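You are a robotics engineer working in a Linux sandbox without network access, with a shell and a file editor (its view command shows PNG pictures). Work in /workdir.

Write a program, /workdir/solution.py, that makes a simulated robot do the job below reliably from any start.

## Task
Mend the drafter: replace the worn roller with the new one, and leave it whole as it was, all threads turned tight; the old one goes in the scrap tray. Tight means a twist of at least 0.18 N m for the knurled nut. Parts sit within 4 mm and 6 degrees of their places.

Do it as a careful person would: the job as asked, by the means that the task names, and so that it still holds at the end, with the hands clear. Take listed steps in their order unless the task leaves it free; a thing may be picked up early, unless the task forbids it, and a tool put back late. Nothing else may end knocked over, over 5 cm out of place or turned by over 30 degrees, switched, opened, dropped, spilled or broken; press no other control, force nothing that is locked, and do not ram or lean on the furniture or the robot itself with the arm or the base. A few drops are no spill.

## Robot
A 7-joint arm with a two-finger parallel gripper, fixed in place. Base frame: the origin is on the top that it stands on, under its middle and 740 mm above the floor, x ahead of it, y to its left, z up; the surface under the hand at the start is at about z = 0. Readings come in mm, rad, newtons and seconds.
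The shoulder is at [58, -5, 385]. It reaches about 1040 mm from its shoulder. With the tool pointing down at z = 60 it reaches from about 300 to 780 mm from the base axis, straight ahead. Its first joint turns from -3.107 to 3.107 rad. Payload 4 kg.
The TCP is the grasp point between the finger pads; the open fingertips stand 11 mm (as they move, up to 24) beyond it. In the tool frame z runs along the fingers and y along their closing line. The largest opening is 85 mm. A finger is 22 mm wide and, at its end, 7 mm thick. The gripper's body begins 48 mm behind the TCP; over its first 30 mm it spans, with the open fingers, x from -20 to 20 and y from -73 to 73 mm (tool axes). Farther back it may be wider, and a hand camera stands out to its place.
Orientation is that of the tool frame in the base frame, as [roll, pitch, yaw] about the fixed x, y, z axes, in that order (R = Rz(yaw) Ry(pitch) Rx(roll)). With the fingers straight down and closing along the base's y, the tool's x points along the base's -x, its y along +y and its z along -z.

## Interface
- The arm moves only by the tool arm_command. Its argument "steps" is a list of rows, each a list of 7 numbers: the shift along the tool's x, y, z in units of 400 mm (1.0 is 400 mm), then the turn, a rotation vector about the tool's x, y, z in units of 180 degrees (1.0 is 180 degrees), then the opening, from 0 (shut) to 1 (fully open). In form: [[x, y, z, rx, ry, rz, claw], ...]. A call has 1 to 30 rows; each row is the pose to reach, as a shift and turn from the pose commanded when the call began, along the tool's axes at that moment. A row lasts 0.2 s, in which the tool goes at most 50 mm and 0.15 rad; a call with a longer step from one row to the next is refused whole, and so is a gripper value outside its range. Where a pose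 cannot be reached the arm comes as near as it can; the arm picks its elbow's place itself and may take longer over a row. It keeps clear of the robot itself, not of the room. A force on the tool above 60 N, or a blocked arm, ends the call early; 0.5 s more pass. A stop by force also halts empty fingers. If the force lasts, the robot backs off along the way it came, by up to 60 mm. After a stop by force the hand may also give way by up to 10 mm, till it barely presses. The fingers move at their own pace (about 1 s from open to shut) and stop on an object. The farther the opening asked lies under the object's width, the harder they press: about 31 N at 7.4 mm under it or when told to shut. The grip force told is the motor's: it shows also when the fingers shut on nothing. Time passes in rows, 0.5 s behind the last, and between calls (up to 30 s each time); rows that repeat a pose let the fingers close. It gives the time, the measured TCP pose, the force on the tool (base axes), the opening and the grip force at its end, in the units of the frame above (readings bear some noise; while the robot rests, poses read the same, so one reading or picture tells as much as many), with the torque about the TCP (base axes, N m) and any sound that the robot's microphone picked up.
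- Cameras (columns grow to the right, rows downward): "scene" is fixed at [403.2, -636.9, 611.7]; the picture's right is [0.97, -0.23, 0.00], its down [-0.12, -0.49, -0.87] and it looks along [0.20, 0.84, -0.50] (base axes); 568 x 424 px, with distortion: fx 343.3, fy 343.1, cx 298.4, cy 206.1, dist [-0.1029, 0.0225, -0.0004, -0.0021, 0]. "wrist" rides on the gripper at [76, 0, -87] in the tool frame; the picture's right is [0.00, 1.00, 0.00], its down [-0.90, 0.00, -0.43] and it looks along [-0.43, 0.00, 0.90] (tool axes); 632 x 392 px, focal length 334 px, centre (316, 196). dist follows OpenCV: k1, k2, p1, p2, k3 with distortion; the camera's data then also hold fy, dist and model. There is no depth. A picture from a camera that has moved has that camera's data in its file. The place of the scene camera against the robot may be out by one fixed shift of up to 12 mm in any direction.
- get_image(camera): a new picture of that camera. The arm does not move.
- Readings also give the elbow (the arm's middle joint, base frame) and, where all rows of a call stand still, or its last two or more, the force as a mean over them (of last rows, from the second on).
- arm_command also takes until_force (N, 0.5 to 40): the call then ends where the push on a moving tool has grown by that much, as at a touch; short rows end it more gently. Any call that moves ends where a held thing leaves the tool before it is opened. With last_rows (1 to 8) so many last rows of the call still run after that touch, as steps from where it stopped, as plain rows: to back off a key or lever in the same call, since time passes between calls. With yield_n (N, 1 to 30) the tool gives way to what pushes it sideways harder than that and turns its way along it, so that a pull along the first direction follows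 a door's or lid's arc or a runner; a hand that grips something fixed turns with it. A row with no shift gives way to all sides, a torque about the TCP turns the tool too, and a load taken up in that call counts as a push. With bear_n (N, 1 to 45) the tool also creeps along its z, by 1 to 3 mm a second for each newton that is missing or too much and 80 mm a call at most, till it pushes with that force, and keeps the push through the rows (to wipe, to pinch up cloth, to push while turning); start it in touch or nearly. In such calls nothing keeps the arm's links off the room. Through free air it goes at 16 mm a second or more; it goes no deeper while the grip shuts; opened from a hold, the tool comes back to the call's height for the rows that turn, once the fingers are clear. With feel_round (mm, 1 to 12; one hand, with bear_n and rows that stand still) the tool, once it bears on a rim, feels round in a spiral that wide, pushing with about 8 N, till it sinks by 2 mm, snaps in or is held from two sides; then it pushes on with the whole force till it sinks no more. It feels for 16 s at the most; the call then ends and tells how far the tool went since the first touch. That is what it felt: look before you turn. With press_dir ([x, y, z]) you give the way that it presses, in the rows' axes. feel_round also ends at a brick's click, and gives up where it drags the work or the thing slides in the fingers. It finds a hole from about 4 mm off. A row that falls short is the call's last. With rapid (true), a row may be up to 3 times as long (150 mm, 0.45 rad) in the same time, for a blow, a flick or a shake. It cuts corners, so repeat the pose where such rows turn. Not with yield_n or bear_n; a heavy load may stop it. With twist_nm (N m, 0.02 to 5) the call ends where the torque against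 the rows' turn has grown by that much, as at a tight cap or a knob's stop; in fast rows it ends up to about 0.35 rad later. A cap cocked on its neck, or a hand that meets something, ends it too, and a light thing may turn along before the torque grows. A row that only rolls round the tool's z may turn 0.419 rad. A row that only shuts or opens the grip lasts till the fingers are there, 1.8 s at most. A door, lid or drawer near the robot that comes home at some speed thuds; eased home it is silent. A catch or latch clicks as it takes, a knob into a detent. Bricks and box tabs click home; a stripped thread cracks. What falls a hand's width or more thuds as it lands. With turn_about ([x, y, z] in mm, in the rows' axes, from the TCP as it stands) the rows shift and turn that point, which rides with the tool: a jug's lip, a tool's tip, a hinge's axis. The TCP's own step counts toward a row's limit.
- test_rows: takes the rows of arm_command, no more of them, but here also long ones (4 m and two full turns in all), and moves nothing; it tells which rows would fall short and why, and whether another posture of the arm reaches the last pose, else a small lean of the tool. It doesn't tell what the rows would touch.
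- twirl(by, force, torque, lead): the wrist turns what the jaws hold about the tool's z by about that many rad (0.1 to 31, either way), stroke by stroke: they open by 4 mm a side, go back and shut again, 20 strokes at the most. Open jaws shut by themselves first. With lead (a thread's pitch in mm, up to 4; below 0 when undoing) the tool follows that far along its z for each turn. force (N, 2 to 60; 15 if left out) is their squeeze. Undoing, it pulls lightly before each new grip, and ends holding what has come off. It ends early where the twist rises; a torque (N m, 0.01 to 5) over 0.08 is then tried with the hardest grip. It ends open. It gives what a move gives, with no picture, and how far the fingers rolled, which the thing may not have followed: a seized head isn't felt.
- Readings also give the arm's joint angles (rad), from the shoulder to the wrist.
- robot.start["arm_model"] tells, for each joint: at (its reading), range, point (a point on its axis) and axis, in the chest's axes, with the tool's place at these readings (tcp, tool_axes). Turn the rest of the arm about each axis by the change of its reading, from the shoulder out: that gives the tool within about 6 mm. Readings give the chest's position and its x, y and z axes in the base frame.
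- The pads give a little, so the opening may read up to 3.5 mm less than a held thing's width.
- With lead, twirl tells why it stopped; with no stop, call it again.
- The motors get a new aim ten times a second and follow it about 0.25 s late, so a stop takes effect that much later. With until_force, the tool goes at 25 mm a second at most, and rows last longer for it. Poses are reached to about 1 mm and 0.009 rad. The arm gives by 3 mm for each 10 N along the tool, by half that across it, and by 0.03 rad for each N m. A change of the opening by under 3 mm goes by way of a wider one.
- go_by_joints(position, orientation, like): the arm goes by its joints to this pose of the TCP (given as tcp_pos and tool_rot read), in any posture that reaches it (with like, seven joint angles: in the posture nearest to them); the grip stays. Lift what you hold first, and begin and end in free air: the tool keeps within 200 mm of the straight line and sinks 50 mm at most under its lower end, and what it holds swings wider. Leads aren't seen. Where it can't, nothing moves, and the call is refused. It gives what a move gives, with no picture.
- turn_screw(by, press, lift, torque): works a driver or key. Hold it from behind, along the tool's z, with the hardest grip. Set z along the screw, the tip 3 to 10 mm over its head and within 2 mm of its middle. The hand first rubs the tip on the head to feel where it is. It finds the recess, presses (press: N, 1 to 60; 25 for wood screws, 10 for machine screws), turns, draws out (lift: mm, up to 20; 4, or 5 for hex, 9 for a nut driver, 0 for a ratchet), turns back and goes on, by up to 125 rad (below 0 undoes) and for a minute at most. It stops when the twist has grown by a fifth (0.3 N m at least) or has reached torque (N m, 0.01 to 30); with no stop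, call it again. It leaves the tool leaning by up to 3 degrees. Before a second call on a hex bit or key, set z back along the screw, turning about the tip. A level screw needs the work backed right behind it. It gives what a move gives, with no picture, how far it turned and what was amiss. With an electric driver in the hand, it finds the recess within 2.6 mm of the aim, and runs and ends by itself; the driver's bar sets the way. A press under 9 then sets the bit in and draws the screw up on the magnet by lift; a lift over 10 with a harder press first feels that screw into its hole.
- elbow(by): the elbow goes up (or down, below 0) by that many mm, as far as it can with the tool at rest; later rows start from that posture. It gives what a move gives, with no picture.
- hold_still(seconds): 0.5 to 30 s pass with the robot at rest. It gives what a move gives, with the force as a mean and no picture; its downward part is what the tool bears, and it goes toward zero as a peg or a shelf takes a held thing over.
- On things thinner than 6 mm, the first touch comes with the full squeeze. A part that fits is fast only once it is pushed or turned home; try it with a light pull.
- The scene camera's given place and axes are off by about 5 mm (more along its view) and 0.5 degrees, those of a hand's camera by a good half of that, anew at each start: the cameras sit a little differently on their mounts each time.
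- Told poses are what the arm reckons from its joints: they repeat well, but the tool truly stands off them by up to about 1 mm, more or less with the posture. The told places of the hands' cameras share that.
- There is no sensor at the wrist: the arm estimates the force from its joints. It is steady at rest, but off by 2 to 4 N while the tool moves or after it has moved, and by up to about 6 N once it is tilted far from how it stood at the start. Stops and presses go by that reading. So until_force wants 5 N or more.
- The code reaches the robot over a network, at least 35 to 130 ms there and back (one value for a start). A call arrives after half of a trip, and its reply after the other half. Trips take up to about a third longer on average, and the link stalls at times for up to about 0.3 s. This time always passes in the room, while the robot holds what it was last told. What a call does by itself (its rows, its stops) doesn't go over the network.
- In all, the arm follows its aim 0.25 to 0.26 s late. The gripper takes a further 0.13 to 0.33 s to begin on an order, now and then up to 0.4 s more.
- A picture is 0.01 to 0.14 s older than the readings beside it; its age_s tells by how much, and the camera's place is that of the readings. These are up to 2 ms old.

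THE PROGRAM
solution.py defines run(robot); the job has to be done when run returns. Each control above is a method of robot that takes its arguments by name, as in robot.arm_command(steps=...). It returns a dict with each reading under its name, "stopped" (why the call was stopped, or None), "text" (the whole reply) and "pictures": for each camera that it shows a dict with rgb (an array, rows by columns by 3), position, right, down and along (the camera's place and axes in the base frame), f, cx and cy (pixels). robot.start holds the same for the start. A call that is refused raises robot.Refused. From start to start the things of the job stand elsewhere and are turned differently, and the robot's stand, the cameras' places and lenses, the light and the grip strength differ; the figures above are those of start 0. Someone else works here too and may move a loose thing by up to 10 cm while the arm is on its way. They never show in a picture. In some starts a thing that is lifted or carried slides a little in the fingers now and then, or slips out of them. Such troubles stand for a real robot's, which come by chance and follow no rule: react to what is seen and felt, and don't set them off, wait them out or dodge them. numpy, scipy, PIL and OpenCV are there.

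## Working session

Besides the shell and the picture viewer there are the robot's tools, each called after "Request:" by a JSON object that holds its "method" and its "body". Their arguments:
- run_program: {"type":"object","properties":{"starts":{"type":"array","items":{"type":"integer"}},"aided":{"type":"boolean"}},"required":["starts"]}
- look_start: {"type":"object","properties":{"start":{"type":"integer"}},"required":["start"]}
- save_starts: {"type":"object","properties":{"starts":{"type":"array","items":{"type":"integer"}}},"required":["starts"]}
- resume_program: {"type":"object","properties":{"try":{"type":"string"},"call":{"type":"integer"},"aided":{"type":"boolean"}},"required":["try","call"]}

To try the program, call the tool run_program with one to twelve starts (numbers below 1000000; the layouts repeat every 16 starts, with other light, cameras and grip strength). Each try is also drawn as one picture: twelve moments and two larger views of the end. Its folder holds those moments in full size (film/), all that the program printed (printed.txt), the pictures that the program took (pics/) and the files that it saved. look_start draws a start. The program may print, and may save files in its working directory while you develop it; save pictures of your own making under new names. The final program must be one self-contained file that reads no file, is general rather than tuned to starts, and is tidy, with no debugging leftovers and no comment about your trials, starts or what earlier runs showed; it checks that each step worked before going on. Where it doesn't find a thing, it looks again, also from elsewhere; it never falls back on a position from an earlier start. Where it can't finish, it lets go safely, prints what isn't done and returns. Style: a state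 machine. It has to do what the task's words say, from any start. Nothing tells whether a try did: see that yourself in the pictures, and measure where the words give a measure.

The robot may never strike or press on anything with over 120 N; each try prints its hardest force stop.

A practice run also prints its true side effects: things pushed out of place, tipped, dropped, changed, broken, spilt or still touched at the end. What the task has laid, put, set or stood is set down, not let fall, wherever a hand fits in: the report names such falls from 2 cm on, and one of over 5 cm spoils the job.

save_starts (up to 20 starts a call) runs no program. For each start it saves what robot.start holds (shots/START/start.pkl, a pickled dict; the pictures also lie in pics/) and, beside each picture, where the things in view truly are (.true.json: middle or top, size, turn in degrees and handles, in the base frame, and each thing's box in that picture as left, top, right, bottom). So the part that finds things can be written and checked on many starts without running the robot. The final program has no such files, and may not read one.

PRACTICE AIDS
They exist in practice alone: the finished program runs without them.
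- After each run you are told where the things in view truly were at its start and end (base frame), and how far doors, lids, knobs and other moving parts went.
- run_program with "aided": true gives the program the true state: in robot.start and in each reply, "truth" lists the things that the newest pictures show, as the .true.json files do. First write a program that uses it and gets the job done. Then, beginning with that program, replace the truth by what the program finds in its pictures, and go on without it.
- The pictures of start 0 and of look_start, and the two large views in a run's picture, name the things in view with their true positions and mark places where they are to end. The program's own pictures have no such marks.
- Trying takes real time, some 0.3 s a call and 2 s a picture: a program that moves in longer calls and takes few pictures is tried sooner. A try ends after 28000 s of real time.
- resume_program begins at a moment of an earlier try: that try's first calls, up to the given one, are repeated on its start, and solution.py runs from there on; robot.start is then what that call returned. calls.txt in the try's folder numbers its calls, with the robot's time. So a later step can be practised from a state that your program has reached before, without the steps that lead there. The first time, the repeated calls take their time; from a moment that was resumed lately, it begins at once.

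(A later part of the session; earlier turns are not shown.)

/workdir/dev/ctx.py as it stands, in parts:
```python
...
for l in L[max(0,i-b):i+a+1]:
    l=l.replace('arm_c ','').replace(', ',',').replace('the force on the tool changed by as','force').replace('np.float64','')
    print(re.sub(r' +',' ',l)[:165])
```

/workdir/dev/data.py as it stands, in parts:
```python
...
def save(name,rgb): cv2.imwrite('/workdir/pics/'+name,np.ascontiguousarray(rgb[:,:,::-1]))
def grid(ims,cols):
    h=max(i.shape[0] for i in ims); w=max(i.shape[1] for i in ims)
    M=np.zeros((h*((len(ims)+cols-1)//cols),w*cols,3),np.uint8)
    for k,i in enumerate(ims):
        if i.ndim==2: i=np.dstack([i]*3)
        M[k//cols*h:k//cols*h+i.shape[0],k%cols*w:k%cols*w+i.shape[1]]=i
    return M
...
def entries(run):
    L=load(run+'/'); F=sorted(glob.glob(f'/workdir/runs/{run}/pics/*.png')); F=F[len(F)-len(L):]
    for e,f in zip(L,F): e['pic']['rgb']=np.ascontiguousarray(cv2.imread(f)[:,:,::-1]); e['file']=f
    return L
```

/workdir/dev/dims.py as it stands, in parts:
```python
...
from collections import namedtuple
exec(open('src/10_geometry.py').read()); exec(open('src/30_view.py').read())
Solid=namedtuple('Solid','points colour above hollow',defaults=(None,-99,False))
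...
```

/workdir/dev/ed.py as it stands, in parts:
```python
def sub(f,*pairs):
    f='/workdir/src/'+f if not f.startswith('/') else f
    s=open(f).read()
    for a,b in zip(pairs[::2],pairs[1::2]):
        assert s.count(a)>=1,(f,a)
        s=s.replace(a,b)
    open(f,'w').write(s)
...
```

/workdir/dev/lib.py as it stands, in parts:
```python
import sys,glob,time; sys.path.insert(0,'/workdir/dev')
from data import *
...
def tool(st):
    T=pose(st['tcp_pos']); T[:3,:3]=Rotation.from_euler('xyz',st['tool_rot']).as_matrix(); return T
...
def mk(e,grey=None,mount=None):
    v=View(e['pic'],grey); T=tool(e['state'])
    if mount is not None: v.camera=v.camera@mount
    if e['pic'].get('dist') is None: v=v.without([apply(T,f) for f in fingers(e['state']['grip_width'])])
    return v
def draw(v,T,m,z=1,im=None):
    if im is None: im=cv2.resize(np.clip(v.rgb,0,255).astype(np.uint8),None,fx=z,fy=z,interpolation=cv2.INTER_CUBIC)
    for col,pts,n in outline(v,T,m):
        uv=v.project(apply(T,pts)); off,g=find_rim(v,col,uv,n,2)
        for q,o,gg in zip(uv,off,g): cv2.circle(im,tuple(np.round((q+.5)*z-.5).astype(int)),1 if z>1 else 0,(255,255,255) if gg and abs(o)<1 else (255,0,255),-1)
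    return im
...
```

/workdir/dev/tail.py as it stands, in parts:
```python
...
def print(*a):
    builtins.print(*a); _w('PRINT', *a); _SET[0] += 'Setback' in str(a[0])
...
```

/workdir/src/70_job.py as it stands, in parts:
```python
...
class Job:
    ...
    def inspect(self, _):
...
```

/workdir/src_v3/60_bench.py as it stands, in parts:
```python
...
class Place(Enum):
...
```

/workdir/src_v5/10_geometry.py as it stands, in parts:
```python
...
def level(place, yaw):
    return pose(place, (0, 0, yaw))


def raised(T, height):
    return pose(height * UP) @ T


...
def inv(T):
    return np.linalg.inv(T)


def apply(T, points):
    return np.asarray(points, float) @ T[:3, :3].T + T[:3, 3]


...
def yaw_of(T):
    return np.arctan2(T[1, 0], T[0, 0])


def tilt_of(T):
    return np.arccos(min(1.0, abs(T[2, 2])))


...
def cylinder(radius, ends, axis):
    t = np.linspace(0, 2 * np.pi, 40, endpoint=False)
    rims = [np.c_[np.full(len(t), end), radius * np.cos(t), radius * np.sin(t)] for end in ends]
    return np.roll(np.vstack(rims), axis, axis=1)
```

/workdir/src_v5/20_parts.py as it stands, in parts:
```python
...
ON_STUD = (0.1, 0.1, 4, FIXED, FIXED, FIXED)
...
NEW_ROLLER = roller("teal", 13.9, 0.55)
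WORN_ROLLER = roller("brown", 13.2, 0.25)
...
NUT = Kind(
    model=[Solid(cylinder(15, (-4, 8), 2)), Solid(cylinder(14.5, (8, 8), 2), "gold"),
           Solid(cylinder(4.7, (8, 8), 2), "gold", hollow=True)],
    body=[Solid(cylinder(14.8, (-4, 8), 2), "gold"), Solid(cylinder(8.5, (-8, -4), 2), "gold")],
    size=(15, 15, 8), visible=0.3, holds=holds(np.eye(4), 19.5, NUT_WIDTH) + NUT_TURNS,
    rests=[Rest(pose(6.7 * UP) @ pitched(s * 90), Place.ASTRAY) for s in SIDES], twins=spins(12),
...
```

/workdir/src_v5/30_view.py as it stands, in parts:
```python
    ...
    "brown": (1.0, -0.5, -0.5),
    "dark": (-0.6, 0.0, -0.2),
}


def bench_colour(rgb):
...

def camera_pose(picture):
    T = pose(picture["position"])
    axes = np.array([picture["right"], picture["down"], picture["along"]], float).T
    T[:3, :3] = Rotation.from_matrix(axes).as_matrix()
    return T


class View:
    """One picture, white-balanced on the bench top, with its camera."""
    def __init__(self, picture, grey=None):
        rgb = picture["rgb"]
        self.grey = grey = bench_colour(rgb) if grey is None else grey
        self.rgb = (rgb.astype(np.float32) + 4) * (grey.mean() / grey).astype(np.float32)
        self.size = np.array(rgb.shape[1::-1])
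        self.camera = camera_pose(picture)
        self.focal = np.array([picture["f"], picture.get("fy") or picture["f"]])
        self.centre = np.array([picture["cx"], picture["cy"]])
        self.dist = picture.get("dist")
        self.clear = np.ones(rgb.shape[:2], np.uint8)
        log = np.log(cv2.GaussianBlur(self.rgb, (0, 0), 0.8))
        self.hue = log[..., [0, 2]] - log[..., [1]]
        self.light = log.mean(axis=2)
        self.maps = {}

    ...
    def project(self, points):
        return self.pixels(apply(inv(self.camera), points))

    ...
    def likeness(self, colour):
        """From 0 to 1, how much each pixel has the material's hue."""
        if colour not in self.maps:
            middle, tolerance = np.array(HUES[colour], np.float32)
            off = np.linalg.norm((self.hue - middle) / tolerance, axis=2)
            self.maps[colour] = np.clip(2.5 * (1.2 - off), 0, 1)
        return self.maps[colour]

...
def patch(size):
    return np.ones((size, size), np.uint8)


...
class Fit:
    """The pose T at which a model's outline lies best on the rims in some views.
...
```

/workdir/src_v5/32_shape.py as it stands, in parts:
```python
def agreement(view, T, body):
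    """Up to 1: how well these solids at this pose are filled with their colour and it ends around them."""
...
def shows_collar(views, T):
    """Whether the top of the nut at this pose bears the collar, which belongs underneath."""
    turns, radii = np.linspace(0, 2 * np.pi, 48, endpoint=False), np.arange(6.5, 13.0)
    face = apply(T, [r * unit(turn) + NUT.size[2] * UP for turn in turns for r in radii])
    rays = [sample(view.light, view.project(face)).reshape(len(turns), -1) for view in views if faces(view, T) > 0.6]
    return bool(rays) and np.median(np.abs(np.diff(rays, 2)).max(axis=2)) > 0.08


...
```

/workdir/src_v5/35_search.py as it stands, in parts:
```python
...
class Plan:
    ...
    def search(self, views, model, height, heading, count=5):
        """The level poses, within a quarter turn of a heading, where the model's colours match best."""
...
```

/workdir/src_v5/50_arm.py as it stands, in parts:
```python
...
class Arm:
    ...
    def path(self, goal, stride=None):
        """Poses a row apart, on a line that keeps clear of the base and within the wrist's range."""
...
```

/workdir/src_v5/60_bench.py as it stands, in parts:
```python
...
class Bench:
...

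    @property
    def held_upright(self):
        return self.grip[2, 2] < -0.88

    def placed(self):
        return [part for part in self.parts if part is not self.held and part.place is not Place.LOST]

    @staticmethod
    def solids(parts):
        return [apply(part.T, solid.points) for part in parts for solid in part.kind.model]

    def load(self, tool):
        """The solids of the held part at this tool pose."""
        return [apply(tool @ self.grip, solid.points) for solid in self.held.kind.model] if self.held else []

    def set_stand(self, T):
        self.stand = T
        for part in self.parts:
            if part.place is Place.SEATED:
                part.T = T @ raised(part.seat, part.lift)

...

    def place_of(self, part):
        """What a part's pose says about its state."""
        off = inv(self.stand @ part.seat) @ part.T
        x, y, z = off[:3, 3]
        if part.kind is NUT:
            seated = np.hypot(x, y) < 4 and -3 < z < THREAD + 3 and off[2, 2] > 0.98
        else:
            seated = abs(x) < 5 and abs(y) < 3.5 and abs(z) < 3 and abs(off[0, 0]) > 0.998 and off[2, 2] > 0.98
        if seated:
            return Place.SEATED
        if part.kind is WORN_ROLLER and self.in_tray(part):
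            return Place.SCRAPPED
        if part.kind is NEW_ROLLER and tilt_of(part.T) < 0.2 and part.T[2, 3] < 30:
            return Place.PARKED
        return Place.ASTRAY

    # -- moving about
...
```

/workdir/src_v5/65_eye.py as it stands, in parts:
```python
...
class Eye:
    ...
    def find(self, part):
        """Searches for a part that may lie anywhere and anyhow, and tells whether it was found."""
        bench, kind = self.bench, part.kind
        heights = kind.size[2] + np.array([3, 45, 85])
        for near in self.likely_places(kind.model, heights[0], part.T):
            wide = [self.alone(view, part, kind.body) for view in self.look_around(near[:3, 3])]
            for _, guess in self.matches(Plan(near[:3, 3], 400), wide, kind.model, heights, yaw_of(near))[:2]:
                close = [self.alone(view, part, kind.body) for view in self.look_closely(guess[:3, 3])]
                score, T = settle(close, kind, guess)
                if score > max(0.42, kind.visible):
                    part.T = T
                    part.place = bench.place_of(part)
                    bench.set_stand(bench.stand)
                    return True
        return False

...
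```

```bash
cd /workdir && for s in 100 106 108 110 111; do echo "## $s"; awk '/===== SEAT new roller/{p=1} /===== SEAT weighting/{p=0} p' runs/022_start$s/dbg.txt | grep "grasp\|sight new\|stopped\|PRINT\|lower gap" | sed 's/arm_c //; s/, /,/g; s/the force on the tool changed by as/force/' | cut -c1-150; done
```

```text
## 100
    grasp (225.3 191.2 30.7 | -27.8 0.6 -39.2) rel (2.3 0.0 14.8 | 0.0 9.0 0.0) hits 0
    sight new roller (222.7 187.6 20.6 | -0.0 -5.9 -35.5) lift 0.0
    sight new roller (222.8 187.0 20.2 | 0.0 -6.1 -35.6) lift 0.0
210 t410 n14 uf [229.9,195.2,39.1] roll 1.60 tilt 0.486 F [0.1,1.0,2.1] M -0.16 w 27.6 0.0  stopped in row 13: force much  
211 t412 n4 uf [230.4,195.6,38.7] roll 1.60 tilt 0.477 F [0.0,0.3,3.1] M -0.04 w 27.6 0.1  stopped in row 4: force much a 
212 t413 n4 uf [231.2,196.4,38.9] roll 1.60 tilt 0.479 F [-0.1,-0.3,3.3] M 0.07 w 27.6 0.0  stopped in row 4: force much a 
213 t414 n5 uf [231.2,196.7,39.1] roll 1.60 tilt 0.479 F [1.1,1.3,3.9] M -0.16 w 27.6 0.0  stopped in row 3: force much a 
PRINT Setback (fit the new roller): something is in the way of the fingers at the new roller
    grasp (258.9 169.9 37.7 | 28.0 6.1 144.4) rel (-41.0 0.0 15.0 | 0.0 -0.0 0.0) hits 0
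    sight new roller (218.5 183.0 18.5 | 0.5 -6.5 -40.4) lift 0.0
    sight new roller (219.4 183.1 19.7 | 0.5 -6.6 -40.4) lift 0.0
222 t427 n14 uf [262.5,172.6,62.6] roll -1.45 tilt 0.488 F [-1.0,0.5,1.5] M 0.11 w 40.8 0.0  stopped in row 4: force much a 
223 t429 n13 uf [262.7,172.5,62.5] roll -1.44 tilt 0.482 F [-1.4,0.2,2.1] M 0.0 w 40.8 0.1  stopped in row 3: force much a 
PRINT Setback (fit the new roller): something is in the way of the fingers at the new roller
    grasp (190.0 210.3 29.8 | -6.4 2.3 -41.4) rel (-38.7 0.0 14.8 | 0.0 9.0 0.0) hits 0
    sight new roller (220.2 182.1 18.6 | 0.5 -6.8 -40.4) lift 0.0
    sight new roller (220.4 183.0 21.0 | 0.6 -6.1 -40.5) lift 0.0
245 t468 n18 uf [548.5,210.1,78.9] roll 1.41 tilt 0.168 F [0.1,0.3,0.6] M -0.09 w 28.0 40.5  stopped in row 16: force much  
246 t469 n5 uf [548.6,209.9,78.9] roll 1.41 tilt 0.168 F [0.4,0.6,0.3] M 0.01 w 28.0 41.1  stopped in row 3: force much a 
    lower gap -0.7130518250357056 off (-0.2 0.7 -0.7 | 0.3 0.2 0.1)
    sight new roller (556.8 171.3 62.9 | -0.0 -0.1 104.2) lift 0.0
## 106
    grasp (123.1 -270.7 38.1 | 0.0 0.8 90.8) rel (0.0 0.0 15.0 | 0.0 -0.0 0.0) hits 0
    sight new roller (124.2 -270.6 23.0 | -0.0 -0.9 -89.1) lift 0.0
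    sight new roller (124.4 -270.5 23.3 | -0.0 -0.3 -89.0) lift 0.0
209 t402 n14 uf [124.3,-270.3,51.1] roll -0.21 tilt 0.010 F [0.8,0.1,1.7] M 0.07 w 27.6 0.1  stopped in row 10: force much  
210 t403 n7 uf [124.4,-270.2,51.1] roll -0.21 tilt 0.009 F [0.5,-0.1,0.6] M 0.08 w 27.6 0.1  stopped in row 3: force much a 
PRINT Setback (fit the new roller): something is in the way of the fingers at the new roller
    grasp (125.1 -311.4 38.5 | 0.0 0.3 91.0) rel (-41.0 0.0 15.0 | 0.0 -0.0 0.0) hits 0
    sight new roller (121.8 -270.5 22.8 | -0.0 -0.6 -89.0) lift 0.0
    sight new roller (122.0 -270.7 23.1 | -0.0 -0.4 -89.1) lift 0.0
218 t413 n14 uf [122.4,-312.0,55.3] roll -0.18 tilt 0.006 F [-0.3,-0.6,1.6] M 0.13 w 40.8 0.3  stopped in row 9: force much a 
219 t414 n8 uf [122.1,-311.9,55.3] roll -0.18 tilt 0.006 F [0.4,-0.3,2.7] M 0.08 w 40.8 0.2  stopped in row 3: force much a 
PRINT Setback (fit the new roller): something is in the way of the fingers at the new roller
    grasp (115.1 -236.3 34.7 | -30.5 -22.4 103.8) rel (34.4 0.0 13.5 | 0.0 -26.0 0.0) hits 0
    sight new roller (120.9 -271.7 23.6 | -0.0 -1.4 -89.4) lift 0.0
    sight new roller (121.1 -271.8 23.2 | -0.0 -0.5 -89.2) lift 0.0
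236 t440 n17 uf [107.6,-557.6,75.4] roll -1.34 tilt 0.443 F [0.1,-0.9,3.2] M 0.11 w 28.1 40.4  stopped in row 15: force much  
237 t442 n5 uf [107.5,-557.7,75.3] roll -1.34 tilt 0.441 F [-0.2,-1.6,2.7] M 0.16 w 28.1 40.8  stopped in row 3: force much a 
    lower gap 0.007851681039127811 off (-0.4 -0.1 0.0 | -0.1 0.3 -0.2)
    sight new roller (75.4 -568.2 62.6 | 0.0 0.0 18.8) lift 0.0
## 108
    grasp (311.0 50.1 37.0 | -0.0 0.5 -170.8) rel (0.0 0.0 15.0 | 0.0 -0.0 0.0) hits 1
    sight new roller (310.1 49.7 22.8 | 0.0 -2.9 9.2) lift 0.0
    sight new roller (310.6 49.8 23.0 | 0.0 -0.4 9.1) lift 0.0
206 t403 n14 uf [311.1,49.7,56.8] roll -0.03 tilt 0.009 F [0.0,-1.3,1.7] M 0.24 w 28.0 0.0  stopped in row 7: force much a 
207 t404 n9 uf [310.6,50.5,56.6] roll -0.04 tilt 0.009 F [1.3,-2.1,2.3] M 0.15 w 28.0 0.0  stopped in row 3: force much a 
208 t406 n9 uf [310.6,50.7,56.6] roll -0.04 tilt 0.009 F [1.4,-1.3,-1.1] M 0.05 w 28.0 0.0  stopped in row 3: force much a 
PRINT Setback (fit the new roller): something is in the way of the fingers at the new roller
    grasp (351.3 54.5 38.2 | -7.0 0.4 -170.9) rel (-41.0 0.0 15.0 | 0.0 -0.0 0.0) hits 0
    sight new roller (310.6 49.6 23.6 | 0.0 -2.3 9.0) lift 0.0
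    sight new roller (311.0 49.6 23.9 | 0.0 -1.5 9.0) lift 0.0
225 t432 n18 uf [552.6,153.7,79.2] roll 1.20 tilt 0.008 F [0.6,-1.6,1.4] M 0.25 w 27.6 27.7  stopped in row 16: force much  
226 t433 n5 uf [552.8,153.7,79.1] roll 1.20 tilt 0.012 F [-0.7,-0.9,-0.1] M 0.15 w 27.6 28.2  stopped in row 4: force much a 
    lower gap -0.5281738283572608 off (-0.2 -0.2 -0.5 | -0.4 -0.5 -0.2)
    sight new roller (550.9 111.9 62.6 | 0.0 -0.2 86.2) lift 0.0
## 110
    grasp (311.2 68.9 26.9 | 0.0 -0.5 -77.8) rel (0.0 0.0 15.0 | 0.0 -0.0 0.0) hits 0
    sight new roller (311.3 67.8 11.4 | -0.0 -0.2 102.1) lift 0.0
    sight new roller (311.3 68.4 13.0 | -0.0 -0.4 102.0) lift 0.0
209 t409 n14 uf [311.9,68.5,32.7] roll 1.51 tilt 0.000 F [0.5,0.0,2.7] M -0.1 w 27.7 0.6  stopped in row 13: force much  
210 t410 n3 uf [311.3,68.8,32.6] roll 1.51 tilt 0.002 F [0.4,-0.1,3.3] M 0.03 w 27.7 0.3  stopped in row 3: force much a 
PRINT Setback (fit the new roller): something is in the way of the fingers at the new roller
    grasp (302.8 108.5 28.2 | 0.0 0.4 -78.0) rel (-41.0 0.0 15.0 | 0.0 -0.0 0.0) hits 0
    sight new roller (311.2 68.2 12.2 | -0.0 -0.3 102.1) lift 0.0
    sight new roller (311.1 68.1 12.6 | -0.0 -0.1 102.0) lift 0.0
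218 t420 n14 uf [303.0,108.0,31.3] roll 1.36 tilt 0.002 F [1.2,-0.5,3.5] M 0.03 w 41.0 0.1  stopped in row 13: force much  
219 t422 n3 uf [302.1,107.9,31.4] roll 1.35 tilt 0.007 F [0.4,0.1,3.1] M -0.21 w 41.0 0.1  stopped in row 3: force much a 
220 t423 n3 uf [301.3,107.7,31.2] roll 1.36 tilt 0.006 F [1.3,0.2,3.7] M -0.01 w 41.0 0.2  stopped in row 3: force much a 
221 t424 n3 uf [301.3,107.9,31.2] roll 1.36 tilt 0.004 F [1.2,0.1,3.9] M -0.02 w 41.0 0.2  stopped in row 3: force much a 
232 t443 n18 uf [527.4,0.4,81.1] roll -0.91 tilt 0.002 F [0.3,-1.6,2.6] M -0.07 w 27.7 42.9  stopped in row 16: force much  
233 t444 n5 uf [526.9,0.5,81.1] roll -0.91 tilt 0.002 F [-0.1,-0.9,2.1] M -0.04 w 27.7 42.3  stopped in row 4: force much a 
    lower gap -0.4253137627851089 off (0.1 0.1 -0.4 | 0.1 -0.2 0.2)
    sight new roller (501.0 34.2 61.3 | -0.1 0.1 128.2) lift 0.0
## 111
    grasp (323.9 233.9 31.2 | 0.0 -1.7 171.1) rel (-2.3 0.0 14.8 | 0.0 -9.0 0.0) hits 0
    sight new roller (325.5 231.3 18.8 | -0.1 -7.1 -8.5) lift 0.0
    sight new roller (326.1 231.4 19.6 | -0.1 -6.9 -8.5) lift 0.0
213 t402 n13 uf [327.2,232.1,56.7] roll -0.86 tilt 0.038 F [1.4,-0.9,-1.0] M 0.08 w 27.5 0.1  stopped in row 6: force much a 
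214 t403 n10 uf [327.0,231.9,56.7] roll -0.86 tilt 0.040 F [-0.5,-1.5,-0.2] M -0.02 w 27.5 0.3  stopped in row 3: force much a 
PRINT Setback (fit the new roller): something is in the way of the fingers at the new roller
    grasp (366.9 225.3 39.5 | 0.1 -2.1 171.5) rel (-43.3 0.0 14.8 | 0.0 -9.0 0.0) hits 0
    sight new roller (325.5 231.8 18.9 | -0.1 -7.1 -8.5) lift 0.0
    sight new roller (325.7 231.7 19.7 | -0.1 -7.0 -8.5) lift 0.0
222 t412 n13 uf [367.0,226.1,55.1] roll -0.78 tilt 0.038 F [0.7,-0.2,0.8] M 0.11 w 40.7 0.3  stopped in row 9: force much a 
223 t414 n8 uf [366.5,225.6,55.3] roll -0.78 tilt 0.040 F [-0.2,-0.7,0.5] M 0.03 w 40.7 0.3  stopped in row 3: force much a 
224 t415 n8 uf [366.9,225.7,55.2] roll -0.78 tilt 0.038 F [1.4,0.2,0.4] M 0.06 w 40.7 0.0  stopped in row 3: force much a 
PRINT Setback (fit the new roller): something is in the way of the fingers at the new roller
    grasp (286.0 237.7 29.7 | -0.1 2.0 -8.5) rel (-38.7 0.0 14.8 | 0.0 9.0 0.0) hits 0
    sight new roller (327.8 230.8 17.2 | -0.1 -7.0 -8.6) lift 0.0
    sight new roller (327.4 230.8 18.9 | -0.0 -6.4 -8.6) lift 0.0
242 t446 n18 uf [611.4,167.6,76.4] roll 0.94 tilt 0.164 F [1.3,0.1,2.2] M 0.17 w 27.5 42.8  stopped in row 16: force much  
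243 t447 n5 uf [611.3,167.5,76.4] roll 0.94 tilt 0.164 F [0.2,0.2,2.1] M 0.28 w 27.5 42.7  stopped in row 3: force much a 
    lower gap -0.9855632139819264 off (0.0 0.4 -1.0 | 0.1 0.1 0.1)
    sight new roller (597.5 131.7 62.2 | 0.2 -0.0 70.9) lift 0.0
```

```bash
cd /workdir && python3 - <<'E'
import sys; sys.path.insert(0,'dev')
from ed import *
import inspect; print(inspect.getsource(sub))
E
cat > dev/t_glare.py <<'E'
import sys; sys.path.insert(0,'/workdir/dev')
from lib import *
# brightest nut tops and the area that a glare rule would add
rows=[]
for s in range(100,112):
    L=entries('022_start%d'%s); add=[]; top=[]
    for e in L:
        if e['cam']!='wrist' or e['grey'] is None: continue
        v=mk(e,e['grey'],e['mount']); bright=v.rgb[...,1]/v.grey.mean()
        bright=cv2.GaussianBlur(bright,(0,0),.8)
        g=(bright>1.6)&(v.hue[...,1]<-0.1)&(v.likeness('gold')<0.5)
        add.append((int(cv2.erode(g.astype(np.uint8),patch(3)).sum()),e['n']))
        top.append(np.percentile(bright,99.9))
    print(s,'grey',L[-1]['grey'],'max bright %.2f'%max(top),sorted(add)[::-1][:5])
E
python3 dev/t_glare.py
```

```text
def sub(f,*pairs):
    f='/workdir/src/'+f if not f.startswith('/') else f
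    s=open(f).read()
    for a,b in zip(pairs[::2],pairs[1::2]):
        assert s.count(a)>=1,(f,a)
        s=s.replace(a,b)
    open(f,'w').write(s)

100 grey [126. 120. 109.] max bright 2.09 [(252, 188), (48, 208), (13, 206), (2, 274), (1, 321)]
101 grey [112. 109.  96.] max bright 2.38 [(51, 543), (44, 9), (9, 545), (3, 245), (1, 19)]
102 grey [110. 108.  97.] max bright 2.30 [(923, 112), (889, 443), (870, 96), (869, 143), (798, 427)]
103 grey [140. 142. 134.] max bright 1.82 [(0, 507), (0, 505), (0, 503), (0, 500), (0, 498)]
104 grey [121. 123. 115.] max bright 2.10 [(393, 92), (350, 251), (19, 374), (0, 488), (0, 486)]
105 grey [122. 119. 107.] max bright 2.06 [(0, 519), (0, 517), (0, 515), (0, 512), (0, 510)]
106 grey [148. 149. 136.] max bright 1.74 [(0, 561), (0, 559), (0, 557), (0, 554), (0, 552)]
107 grey [105. 106.  96.] max bright 2.43 [(3, 13), (2, 274), (1, 278), (1, 100), (0, 524)]
108 grey [115. 115. 104.] max bright 2.25 [(124, 600), (77, 278), (58, 169), (57, 286), (31, 241)]
109 grey [126. 122. 112.] max bright 2.12 [(687, 214), (612, 188), (610, 224), (507, 190), (407, 216)]
110 grey [100. 104.  92.] max bright 2.49 [(1, 310), (1, 308), (1, 306), (0, 495), (0, 493)]
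111 grey [158. 152. 135.] max bright 1.70 [(683, 86), (0, 508), (0, 506), (0, 504), (0, 501)]
```

```bash
cd /workdir && cat > dev/t_glare2.py <<'E'
import sys; sys.path.insert(0,'/workdir/dev')
from lib import *
ims=[]
for s,n in [(100,188),(104,92),(109,214),(111,86),(108,600),(102,443)]:
    e=[e for e in entries('022_start%d'%s) if e['n']==n][0]
    v=mk(e,e['grey'],e['mount']); rgb=e['pic']['rgb']
    g=(rgb[...,:2].min(axis=2)>200)&(v.hue[...,1]<-0.1)&(v.likeness('gold')<0.5)
    im=rgb.copy(); im[g]=(255,0,255); ims.append(cv2.resize(im,None,fx=.75,fy=.75,interpolation=cv2.INTER_AREA))
    print(s,n,g.sum(),np.median(rgb[g],axis=0) if g.any() else '',np.median(v.hue[g],axis=0) if g.any() else '')
save('g.png',grid(ims,2))
E
python3 dev/t_glare2.py
```

```text
100 188 421 [242. 220. 150.] [ 0.05 -0.28]
104 92 527 [255. 255. 193.] [ 0.02 -0.21]
109 214 951 [222. 222. 171.] [-0.02 -0.18]
111 86 982 [255. 254. 174.] [-0.04 -0.25]
108 600 81 [254. 206. 162.] [ 0.2  -0.13]
102 443 1090 [227. 224. 164.] [-0.  -0.2]
```

View /workdir/pics/g.png

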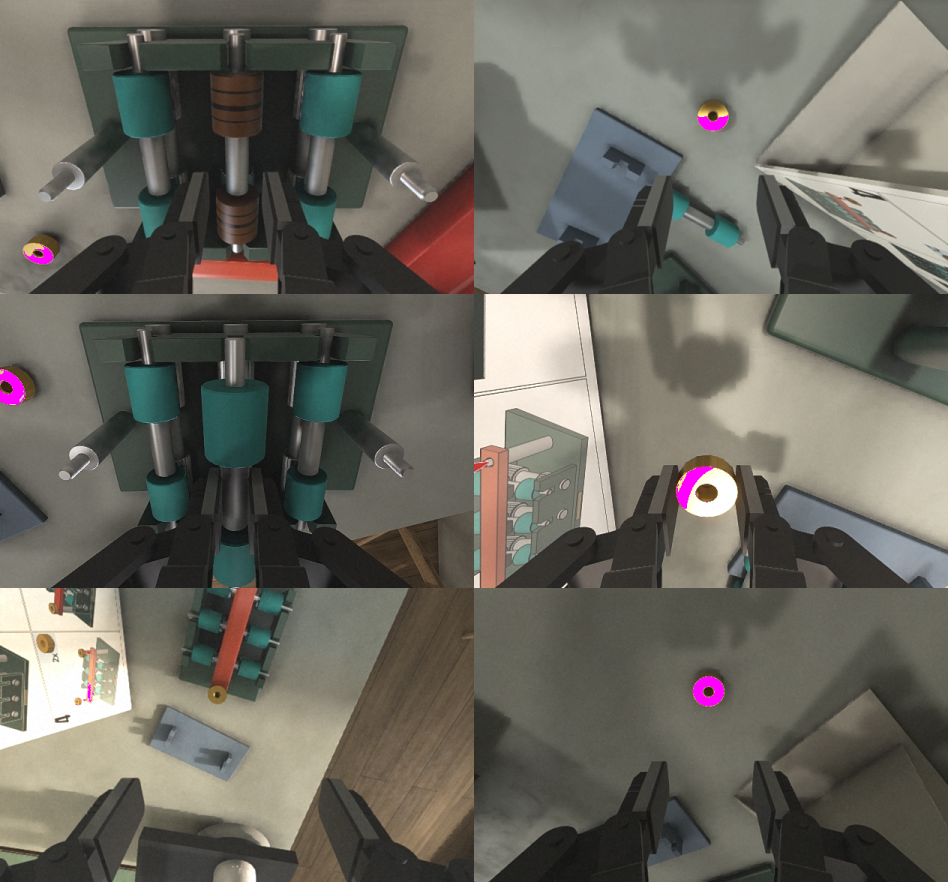

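```bash
cd /workdir && python3 - <<'E'
import sys; sys.path.insert(0,'dev')
from ed import *
sub('30_view.py',
'''def camera_pose(picture):''',
'''def hue_and_light(rgb):
    log = np.log(cv2.GaussianBlur(rgb, (0, 0), 0.8))
    return log[..., [0, 2]] - log[..., [1]], log.mean(axis=2)


def glare(rgb, hue):
    """Where brass mirrors a lamp: bright and pale yellow, or white in a yellow rim."""
    yellow = (hue[..., 1] < -0.12) & (hue[..., 0] < 0.35)
    bright = rgb[..., :2].min(axis=2)
    _, areas = cv2.connectedComponents(cv2.dilate((bright > 240).astype(np.uint8), patch(9)))
    share = np.bincount(areas.ravel(), yellow.ravel()) / np.maximum(np.bincount(areas.ravel()), 1)
    return ((bright > 195) & yellow) | ((bright > 240) & (share[areas] > 0.1))


def camera_pose(picture):''',
'''        log = np.log(cv2.GaussianBlur(self.rgb, (0, 0), 0.8))
        self.hue = log[..., [0, 2]] - log[..., [1]]
        self.light = log.mean(axis=2)
''',
'''        self.rgb[glare(rgb, hue_and_light(self.rgb)[0])] = BRASS
        self.hue, self.light = hue_and_light(self.rgb)
''',
'''    "dark": (-0.6, 0.0, -0.2),
}
''',
'''    "dark": (-0.6, 0.0, -0.2),
}
BRASS = (235, 195, 95)
''')
E
cat > dev/t_glare3.py <<'E'
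import sys; sys.path.insert(0,'/workdir/dev')
from lib import *
ims=[]; off=[]
for s in range(100,112):
    L=entries('022_start%d'%s); res=[]
    for e in L:
        v=mk(e,e['grey'],e['mount']) if e['cam']=='wrist' else View(e['pic'])
        g=(v.rgb==np.array(BRASS,np.float32)).all(axis=2)
        nut=np.zeros(g.shape,np.uint8)
        for n,pl,T,seat in e['parts']:
            if 'nut' in n and T is not None:
                if n==e['held']: T=tool(e['state'])@e['grip']
                uv=v.project(apply(T,cylinder(22,(-10,12),2)))
                cv2.fillConvexPoly(nut,cv2.convexHull(np.round(uv).astype(np.int32)),1)
        res.append((int((g&(nut==0)).sum()),e['n'],e['cam'][0],int((g&(nut>0)).sum())))
    print(s,'off nuts',sorted(res)[::-1][:3],'on nuts',[(r[1],r[3]) for r in sorted(res,key=lambda r:-r[3])[:4]])
E
python3 dev/t_glare3.py
```

```text
100 off nuts [(281, 208, 'w', 0), (227, 206, 'w', 2), (17, 13, 'w', 0)] on nuts [(274, 795), (188, 598), (186, 21), (297, 18)]
101 off nuts [(79, 2, 's', 0), (75, 545, 'w', 8), (7, 267, 'w', 10)] on nuts [(161, 23), (245, 19), (269, 16), (292, 13)]
102 off nuts [(1048, 409, 'w', 0), (190, 382, 'w', 0), (20, 407, 'w', 0)] on nuts [(411, 1132), (112, 1118), (159, 1113), (427, 1094)]
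103 off nuts [(9, 13, 'w', 0), (9, 2, 's', 0), (7, 11, 'w', 0)] on nuts [(214, 667), (498, 602), (247, 236), (295, 13)]
104 off nuts [(80, 7, 'w', 0), (38, 16, 'w', 0), (8, 2, 's', 0)] on nuts [(251, 1112), (374, 1083), (376, 1015), (92, 672)]
105 off nuts [(16, 13, 'w', 0), (7, 11, 'w', 0), (3, 7, 'w', 0)] on nuts [(512, 874), (248, 19), (97, 17), (95, 15)]
106 off nuts [(139, 291, 'w', 32), (90, 2, 's', 0), (37, 13, 'w', 0)] on nuts [(274, 972), (188, 837), (554, 719), (190, 598)]
107 off nuts [(19, 13, 'w', 0), (11, 7, 'w', 0), (8, 96, 'w', 0)] on nuts [(218, 362), (193, 344), (216, 33), (300, 20)]
108 off nuts [(101, 600, 'w', 3), (38, 251, 'w', 0), (34, 13, 'w', 0)] on nuts [(290, 21), (339, 21), (337, 19), (310, 17)]
109 off nuts [(21, 9, 'w', 0), (15, 13, 'w', 0), (9, 11, 'w', 0)] on nuts [(224, 1239), (188, 912), (214, 888), (216, 812)]
110 off nuts [(30, 495, 'w', 10), (24, 9, 'w', 0), (18, 11, 'w', 0)] on nuts [(308, 33), (310, 31), (306, 15), (227, 14)]
111 off nuts [(59, 93, 'w', 213), (16, 269, 'w', 194), (11, 506, 'w', 0)] on nuts [(86, 3731), (271, 1386), (247, 749), (237, 541)]
```

```bash
cd /workdir && cat > dev/t_glare4.py <<'E'
import sys; sys.path.insert(0,'/workdir/dev')
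from lib import *
ims=[]
for s,n in [(102,96),(102,112),(102,143),(102,427),(104,92),(104,251),(104,374),(111,86),(111,271),(100,208),(106,291),(102,409)]:
    e=[e for e in entries('022_start%d'%s) if e['n']==n][0]
    v=mk(e,e['grey'],e['mount']); tl=tool(e['state'])
    nuts=[(nm,pl,(tl@e['grip'] if nm==e['held'] else T)) for nm,pl,T,seat in e['parts'] if 'nut' in nm]
    nm,pl,T=min(nuts,key=lambda x:np.linalg.norm(x[2][:2,3]-tl[:2,3]))
    if nm==e['held']:
        fits=[Fit([v],NUT.model,raised(T,-k),NUT.gripped,24) for k in (0,3,6,9)]; print(s,n,'held',[(round(f.quality,2),(inv(T)@f.T)[:3,3].round(1)) for f in fits]); f=fits[0]
    elif pl=='SEATED':
        f=Fit([v],NUT.model,T,ON_STUD); print(s,n,pl,'q%.2f'%f.quality,(inv(T)@f.T)[:3,3],'agree %.2f'%agreement(v,f.T,NUT.body))
    else:
        f=Fit([v],NUT.model,T,NUT.lying,24); print(s,n,pl,'q%.2f'%f.quality,(inv(T)@f.T)[:3,3],'agree %.2f'%agreement(v,f.T,NUT.body),'collar',shows_collar([v],f.T))
    ims.append(cv2.resize(draw(v,f.T,NUT.model),None,fx=.62,fy=.62,interpolation=cv2.INTER_AREA))
save('g.png',grid(ims,3))
E
python3 dev/t_glare4.py
```

```text
102 96 PARKED q1.00 [ 0.4  -1.13  0.59] agree 0.90 collar False
102 112 ASTRAY q0.97 [-0.02 -0.33 -0.01] agree 0.92 collar False
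102 143 PARKED q1.00 [ 1.04 -1.37  0.78] agree 0.90 collar False
102 427 PARKED q1.00 [-3.   -0.23  0.78] agree 0.89 collar False
104 92 PARKED q0.91 [ 2.33 -0.2   0.74] agree 0.87 collar False
104 251 PARKED q1.00 [0.05 0.32 0.71] agree 0.88 collar False
104 374 SEATED q0.35 [-0.04  0.02 -3.3 ] agree 0.80
111 86 held [(np.float64(0.63), array([ 0.4, -1.1,  0. ])), (np.float64(0.25), array([-3.6, -0.7, -3. ])), (np.float64(0.27), array([-2. , -0.9, -6. ])), (np.float64(0.31), array([-0.4, -1. , -9. ]))]
111 271 PARKED q0.80 [0.05 0.28 0.21] agree 0.70 collar False
100 208 PARKED q0.00 [0. 0. 0.] agree 0.00 collar False
106 291 PARKED q0.80 [0.29 0.45 0.5 ] agree 0.83 collar False
102 409 LOST q0.00 [ 0. -0.  0.] agree 0.00 collar False
```

View /workdir/pics/g.png

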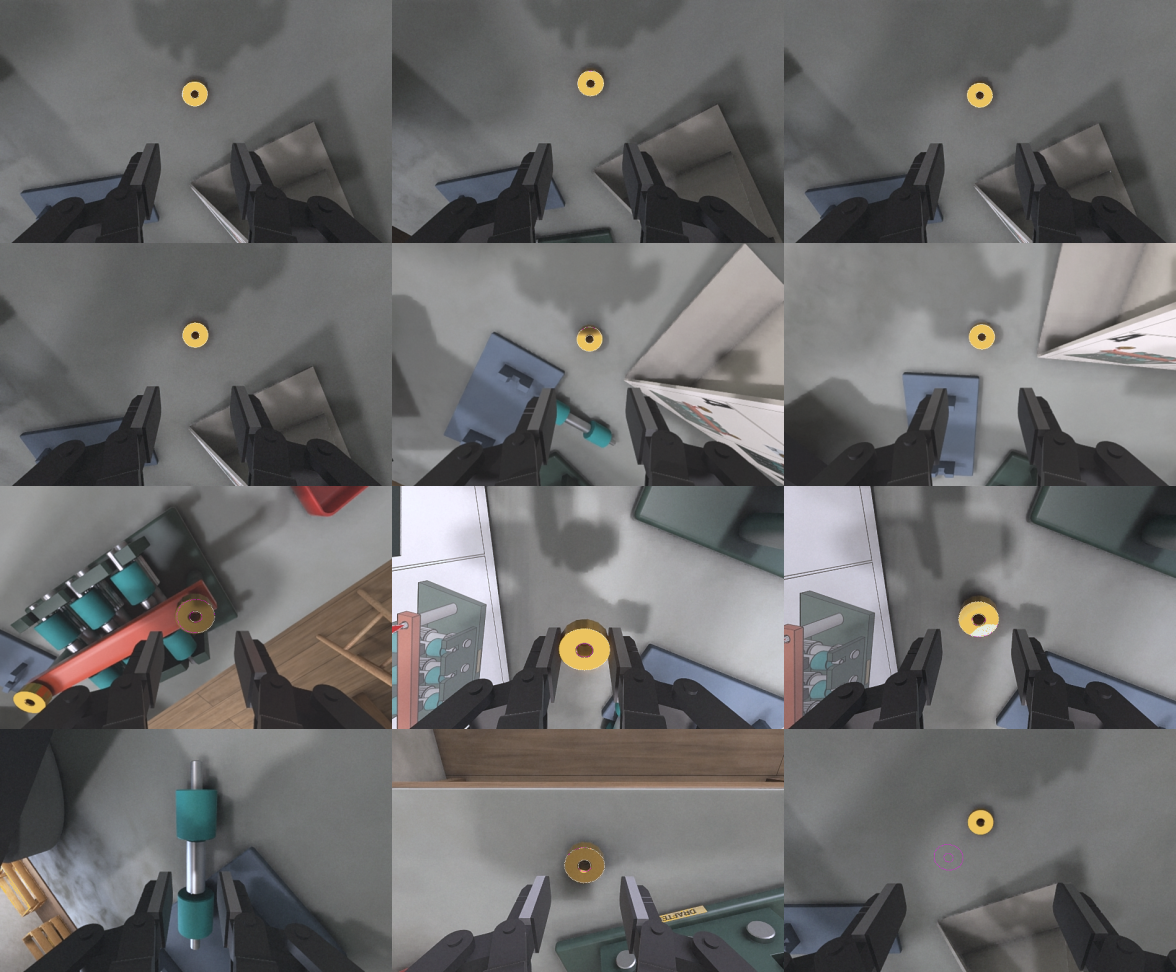

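```bash
cd /workdir && python3 - <<'E'
import sys; sys.path.insert(0,'dev')
from ed import *
sub('30_view.py',
'''        self.rgb[glare(rgb, hue_and_light(self.rgb)[0])] = BRASS
        self.hue, self.light = hue_and_light(self.rgb)
''',
'''        self.light = np.log(cv2.GaussianBlur(self.rgb, (0, 0), 0.8)).mean(axis=2)
        self.rgb[glare(rgb, hue_of(self.rgb))] = BRASS
        self.hue = hue_of(self.rgb)
''',
'''def hue_and_light(rgb):
    log = np.log(cv2.GaussianBlur(rgb, (0, 0), 0.8))
    return log[..., [0, 2]] - log[..., [1]], log.mean(axis=2)
''',
'''def hue_of(rgb):
    log = np.log(cv2.GaussianBlur(rgb, (0, 0), 0.8))
    return log[..., [0, 2]] - log[..., [1]]
''')
sub('60_bench.py',
'''    def place_of(self, part):
        """What a part's pose says about its state."""
''',
'''    def place_of(self, part):
        """What a part's pose says about its state."""
''',
'''        if part.kind is NEW_ROLLER and tilt_of(part.T) < 0.2 and part.T[2, 3] < 30:
            return Place.PARKED
        return Place.ASTRAY
''',
'''        if part.kind is NEW_ROLLER:
            ready = tilt_of(part.T) < 0.2 and part.T[2, 3] < 30
        else:
            ready = part.spot is not None and part.kind is not WORN_ROLLER and self.on_spot(part)
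        return Place.PARKED if ready else Place.ASTRAY
''',
'''    def place_of(self, part):''',
'''    @staticmethod
    def on_spot(part):
        off = inv(part.spot) @ part.T
        return off[2, 2] > 0.99 and (np.abs(off[:3, 3]) < (10, 10, 3)).all()

    def place_of(self, part):''')
sub('65_eye.py',
'''                    part.place = bench.place_of(part)
''',
'''                    part.place = bench.place_of(part)
                    if part.place is Place.PARKED and kind is not NEW_ROLLER:
                        part.T = level((*T[:2, 3], kind.size[2]), yaw_of(T))
''')
E
python3 - <<'E'
import re,glob
for r in sorted(glob.glob('/workdir/runs/022_*')):
    L=open(r+'/dbg.txt').read().split('\n'); st=''; out=[]
    for i,l in enumerate(L):
        if l.startswith('====='):
            st=l.split()[1]
            if st in('UNSCREW','START','TIGHTEN'): out.append('|'+st[0])
        if l.strip().startswith('sight') and 'nut' in l and float(l.split('(')[1].split()[2])>80:
            out.append('%s/%s'%(l.split()[-1],re.search(r'q(\d\.\d)',L[i-2]).group(1)[1:]))
    print(r[-3:],' '.join(out))
E
```

```text
100 |U 0.0/.7 0.0/.7 |U 0.1/.7 0.1/.7 |S 5.4/.7 |S 6.0/.6 |T 5.6/.8 5.7/.8 0.0/.8 |T 5.7/.7 5.5/.7 0.0/.7
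101 |U 0.0/.7 0.0/.7 |U 0.0/.8 0.0/.8 |S 5.2/.7 |S 5.3/.8 |T 5.1/.7 5.1/.7 0.1/.8 |T 5.7/.8 5.9/.8 0.2/.8
102 |U 0.0/.8 0.0/.8 |U 0.0/.8 0.0/.8 |S |S |S 4.8/.8 |S 5.0/.6 |T 4.8/.8 4.6/.8 0.0/.8 |T 5.2/.8 5.5/.8 0.1/.9
103 |U 0.0/.9 0.0/.8 |U 0.0/.7 0.0/.7 |S 5.4/.8 |S 5.6/.7 |T 5.5/.7 5.5/.7 0.0/.8 |T 5.5/.7 5.4/.7 0.0/.6
104 |U 0.0/.7 0.0/.6 |U 0.0/.7 0.0/.7 |S 5.6/.8 |S 5.4/.6 |T 5.6/.7 5.7/.7 0.0/.7 |T 5.4/.7 5.4/.7 0.0/.7
105 |U 0.0/.7 0.0/.7 |U 0.0/.9 0.0/.9 |S 5.3/.7 |S 5.2/.7 |T 5.1/.8 5.1/.7 0.0/.7 |T 5.2/.8 5.2/.8 0.0/.8
106 |U 0.0/.9 0.0/.8 |U 0.0/.8 0.0/.8 |S 5.7/.7 |S 5.5/.7 |T 5.8/.8 5.9/.8 0.0/.8 |T 5.6/.8 5.6/.8 0.1/.8
107 |U 0.0/.7 0.0/.7 |U 0.0/.8 0.0/.8 |S 5.5/.8 |S 5.4/.7 |T 5.4/.8 5.3/.7 0.0/.7 |T 5.3/.8 5.2/.8 0.0/.8
108 |U 0.0/.7 0.0/.7 |U 0.0/.8 0.0/.7 |S 5.1/.7 |S 5.6/.7 |T 5.0/.8 5.0/.7 0.0/.8 |T 5.7/.7 5.6/.7 0.1/.8
109 |U 0.0/.8 0.0/.7 |U 0.0/.8 0.0/.8 |S 5.3/.7 |S 5.3/.7 |T 5.1/.7 5.0/.7 0.0/.9 |T 5.4/.9 5.4/.9 0.2/.8
110 |U 0.0/.8 0.0/.8 |U 0.0/.8 0.0/.8 |S 5.7/.8 |S 5.6/.8 |T 5.7/.8 5.7/.8 0.0/.8 |T 5.4/.8 5.3/.8 0.0/.8
111 |U 0.0/.7 0.0/.7 |U 0.0/.9 0.1/.9 |S 4.6/.5 |S 5.3/.5 |T 4.9/.7 4.7/.6 0.2/.8 |T 5.7/.8 5.8/.8 0.2/.8
```

```bash
cd /workdir && grep -l -i crack runs/*/dbg.txt runs/*/printed.txt 2>/dev/null | head -3; python3 - <<'E'
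import re,glob
for r in sorted(glob.glob('/workdir/runs/022_*')):
    L=open(r+'/dbg.txt').read().split('\n')
    for i,l in enumerate(L):
        if 'bore a twist' in l:
            rows=[]
            for x in L[i-45:i]:
                m=re.search(r'n(\d+) .*roll (\S+) .* M (\S+) w (\S+) (\S+)',x)
                if m: rows.append([float(g) for g in m.groups()])
            k=max(j for j,x in enumerate(rows) if x[3]<35)
            j=k
            while rows[j-1][3]<35: j-=1
            print(r[-3:],'F%.0f'%rows[k][4],'open %.2f'%rows[j-1][2],'M',' '.join('%.2f'%x[2] for x in rows[j:k+1][-13:]),'| dw %.1f'%(rows[k][3]-min(x[3] for x in rows[j:k+1])),'after %.2f'%rows[k+1][2])
E
```

```text
100 F41 open 0.08 M 0.08 0.48 0.19 0.07 0.04 -0.29 0.38 0.57 0.54 0.47 | dw 0.8 after 0.14
100 F41 open 0.04 M 0.14 0.35 0.16 -0.02 0.38 0.01 0.06 0.41 0.10 0.29 0.56 0.32 0.60 | dw 0.8 after 0.05
101 F27 open 0.14 M 0.02 0.45 0.43 | dw 0.7 after 0.11
101 F27 open 0.10 M 0.32 0.50 | dw 0.7 after 0.20
102 F37 open 0.13 M 0.14 0.26 0.29 0.24 0.26 0.35 0.29 0.46 0.28 0.46 0.59 0.62 | dw 0.9 after 0.18
102 F38 open 0.16 M 0.38 0.41 0.45 0.51 0.43 0.54 0.20 | dw 0.7 after 0.05
103 F31 open -0.11 M -0.10 -0.04 0.08 0.10 0.29 0.41 0.46 0.33 0.33 | dw 0.9 after -0.04
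103 F31 open 0.00 M -0.08 0.41 0.43 0.37 0.36 0.27 0.31 | dw 0.7 after 0.01
104 F39 open 0.07 M 0.02 0.30 0.40 0.53 0.51 0.43 0.19 | dw 0.8 after 0.03
104 F39 open -0.02 M 0.08 0.22 0.27 0.18 0.24 -0.11 0.20 0.36 0.47 0.29 0.41 | dw 0.8 after 0.03
105 F34 open 0.15 M 0.46 0.42 0.19 0.20 0.28 0.17 0.12 0.25 0.40 0.45 0.49 0.35 0.54 | dw 0.7 after 0.16
105 F35 open 0.08 M 0.24 0.24 0.22 0.27 0.23 0.30 0.30 0.43 0.51 0.39 0.58 0.39 | dw 0.7 after 0.05
106 F41 open 0.20 M 0.15 0.39 0.42 0.47 0.56 0.54 0.63 0.70 0.61 0.43 | dw 0.7 after 0.12
106 F41 open 0.03 M 0.46 0.51 0.58 0.51 0.43 0.35 0.28 0.20 0.20 0.44 0.55 0.61 0.66 | dw 0.7 after 0.26
107 F36 open -0.25 M -0.43 -0.11 -0.22 0.04 0.05 0.26 0.22 0.24 0.33 0.36 | dw 0.8 after -0.09
107 F36 open -0.29 M 0.02 0.02 0.09 0.08 0.02 0.04 -0.23 -0.03 -0.11 0.10 0.30 0.36 0.24 | dw 0.7 after -0.22
108 F28 open 0.17 M 0.12 0.06 0.06 0.22 0.28 0.58 0.67 0.64 0.48 0.42 | dw 0.8 after 0.12
108 F28 open -0.01 M 0.04 0.35 0.34 0.39 0.18 0.02 0.09 0.39 0.46 0.37 0.62 0.51 | dw 0.8 after 0.05
109 F36 open 0.07 M 0.14 0.17 0.26 0.22 0.19 -0.16 -0.11 0.08 0.14 0.36 0.50 0.68 0.44 | dw 0.7 after 0.21
109 F37 open 0.04 M -0.04 0.07 -0.04 0.11 0.24 0.30 0.34 0.21 0.52 0.24 0.35 | dw 0.7 after 0.05
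110 F43 open 0.06 M 0.07 0.21 0.21 0.38 0.52 0.59 0.41 0.70 0.47 | dw 0.7 after -0.07
110 F43 open -0.02 M -0.11 0.04 0.26 0.41 0.56 0.68 0.55 0.57 | dw 0.7 after -0.06
111 F43 open 0.04 M -0.33 0.08 0.06 0.09 0.26 -0.04 0.34 0.33 0.36 0.42 0.20 0.62 0.34 | dw 0.9 after -0.12
111 F43 open -0.14 M -0.11 0.19 -0.05 0.13 0.06 -0.22 0.20 0.30 0.34 0.45 0.21 0.64 0.49 | dw 0.9 after -0.04
```

```bash
cd /workdir && python3 - <<'E'
import re,glob,numpy as np
for r in sorted(glob.glob('/workdir/runs/022_*')):
    L=open(r+'/dbg.txt').read().split('\n'); rows=None
    for l in L:
        if l.startswith('===== TIGHTEN'): rows=[]
        m=re.search(r'n(\d+) .*roll (\S+) .* M (\S+) w (\S+) (\S+)',l)
        if m and rows is not None: rows.append([float(g) for g in m.groups()])
        if 'bore a twist' in l:
            R=np.array(rows); o=R[:,3]>35
            # groups of open readings
            G=[];cur=[]
            for x,k in zip(R,o):
                if k: cur.append(x[2])
                elif cur: G.append(cur); cur=[]
            G=np.array([g for g in G if len(g)==3])
            print(r[-3:],len(G),'by position',G.mean(0).round(2),'sd',G.std(0).round(2),'sd of mean %.2f'%G.mean(1).std(),'last %.2f'%G[-1].mean(),'rise %.2f'%(float(l.split()[-3])-G[-1].mean())); rows=None
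E
```

```text
100 11 by position [0.07 0.07 0.05] sd [0.07 0.07 0.07] sd of mean 0.05 last 0.13 rise 0.44
100 12 by position [0.01 0.11 0.04] sd [0.14 0.12 0.08] sd of mean 0.07 last 0.08 rise 0.52
101 14 by position [0.14 0.12 0.12] sd [0.09 0.07 0.09] sd of mean 0.07 last 0.14 rise 0.31
101 12 by position [0.22 0.22 0.18] sd [0.07 0.05 0.05] sd of mean 0.04 last 0.19 rise 0.31
102 11 by position [0.11 0.07 0.09] sd [0.04 0.03 0.05] sd of mean 0.02 last 0.10 rise 0.52
102 12 by position [0.11 0.12 0.13] sd [0.07 0.05 0.04] sd of mean 0.04 last 0.10 rise 0.44
103 12 by position [-0.07 -0.05 -0.07] sd [0.09 0.05 0.06] sd of mean 0.05 last -0.06 rise 0.52
103 12 by position [-0.06 -0.03 -0.05] sd [0.05 0.05 0.04] sd of mean 0.03 last -0.03 rise 0.40
104 11 by position [ 0.02 -0.01  0.02] sd [0.06 0.06 0.05] sd of mean 0.04 last -0.02 rise 0.55
104 12 by position [0.01 0.04 0.01] sd [0.06 0.07 0.06] sd of mean 0.04 last 0.02 rise 0.45
105 11 by position [0.09 0.09 0.06] sd [0.06 0.05 0.06] sd of mean 0.04 last 0.10 rise 0.44
105 12 by position [0.08 0.1  0.06] sd [0.07 0.08 0.08] sd of mean 0.03 last 0.07 rise 0.51
106 12 by position [0.18 0.12 0.13] sd [0.09 0.06 0.08] sd of mean 0.05 last 0.23 rise 0.47
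106 13 by position [0.17 0.18 0.14] sd [0.1  0.09 0.08] sd of mean 0.06 last 0.17 rise 0.49
107 12 by position [-0.12 -0.1  -0.12] sd [0.06 0.1  0.08] sd of mean 0.05 last -0.20 rise 0.56
107 12 by position [-0.12 -0.2  -0.18] sd [0.06 0.06 0.06] sd of mean 0.04 last -0.24 rise 0.60
108 13 by position [0.08 0.12 0.08] sd [0.1  0.11 0.08] sd of mean 0.07 last 0.13 rise 0.54
108 12 by position [0.12 0.04 0.02] sd [0.12 0.07 0.06] sd of mean 0.05 last 0.12 rise 0.50
109 11 by position [-0.01  0.06  0.02] sd [0.08 0.06 0.1 ] sd of mean 0.06 last 0.02 rise 0.66
109 12 by position [0.08 0.04 0.01] sd [0.06 0.07 0.06] sd of mean 0.05 last 0.07 rise 0.45
110 11 by position [-0.04 -0.04 -0.02] sd [0.07 0.09 0.07] sd of mean 0.04 last 0.03 rise 0.67
110 12 by position [-0.02  0.   -0.04] sd [0.09 0.08 0.1 ] sd of mean 0.06 last 0.02 rise 0.66
111 11 by position [-0.01  0.01 -0.01] sd [0.09 0.09 0.04] sd of mean 0.05 last -0.02 rise 0.64
111 11 by position [-0.04 -0.08 -0.04] sd [0.09 0.08 0.09] sd of mean 0.06 last -0.14 rise 0.78
```

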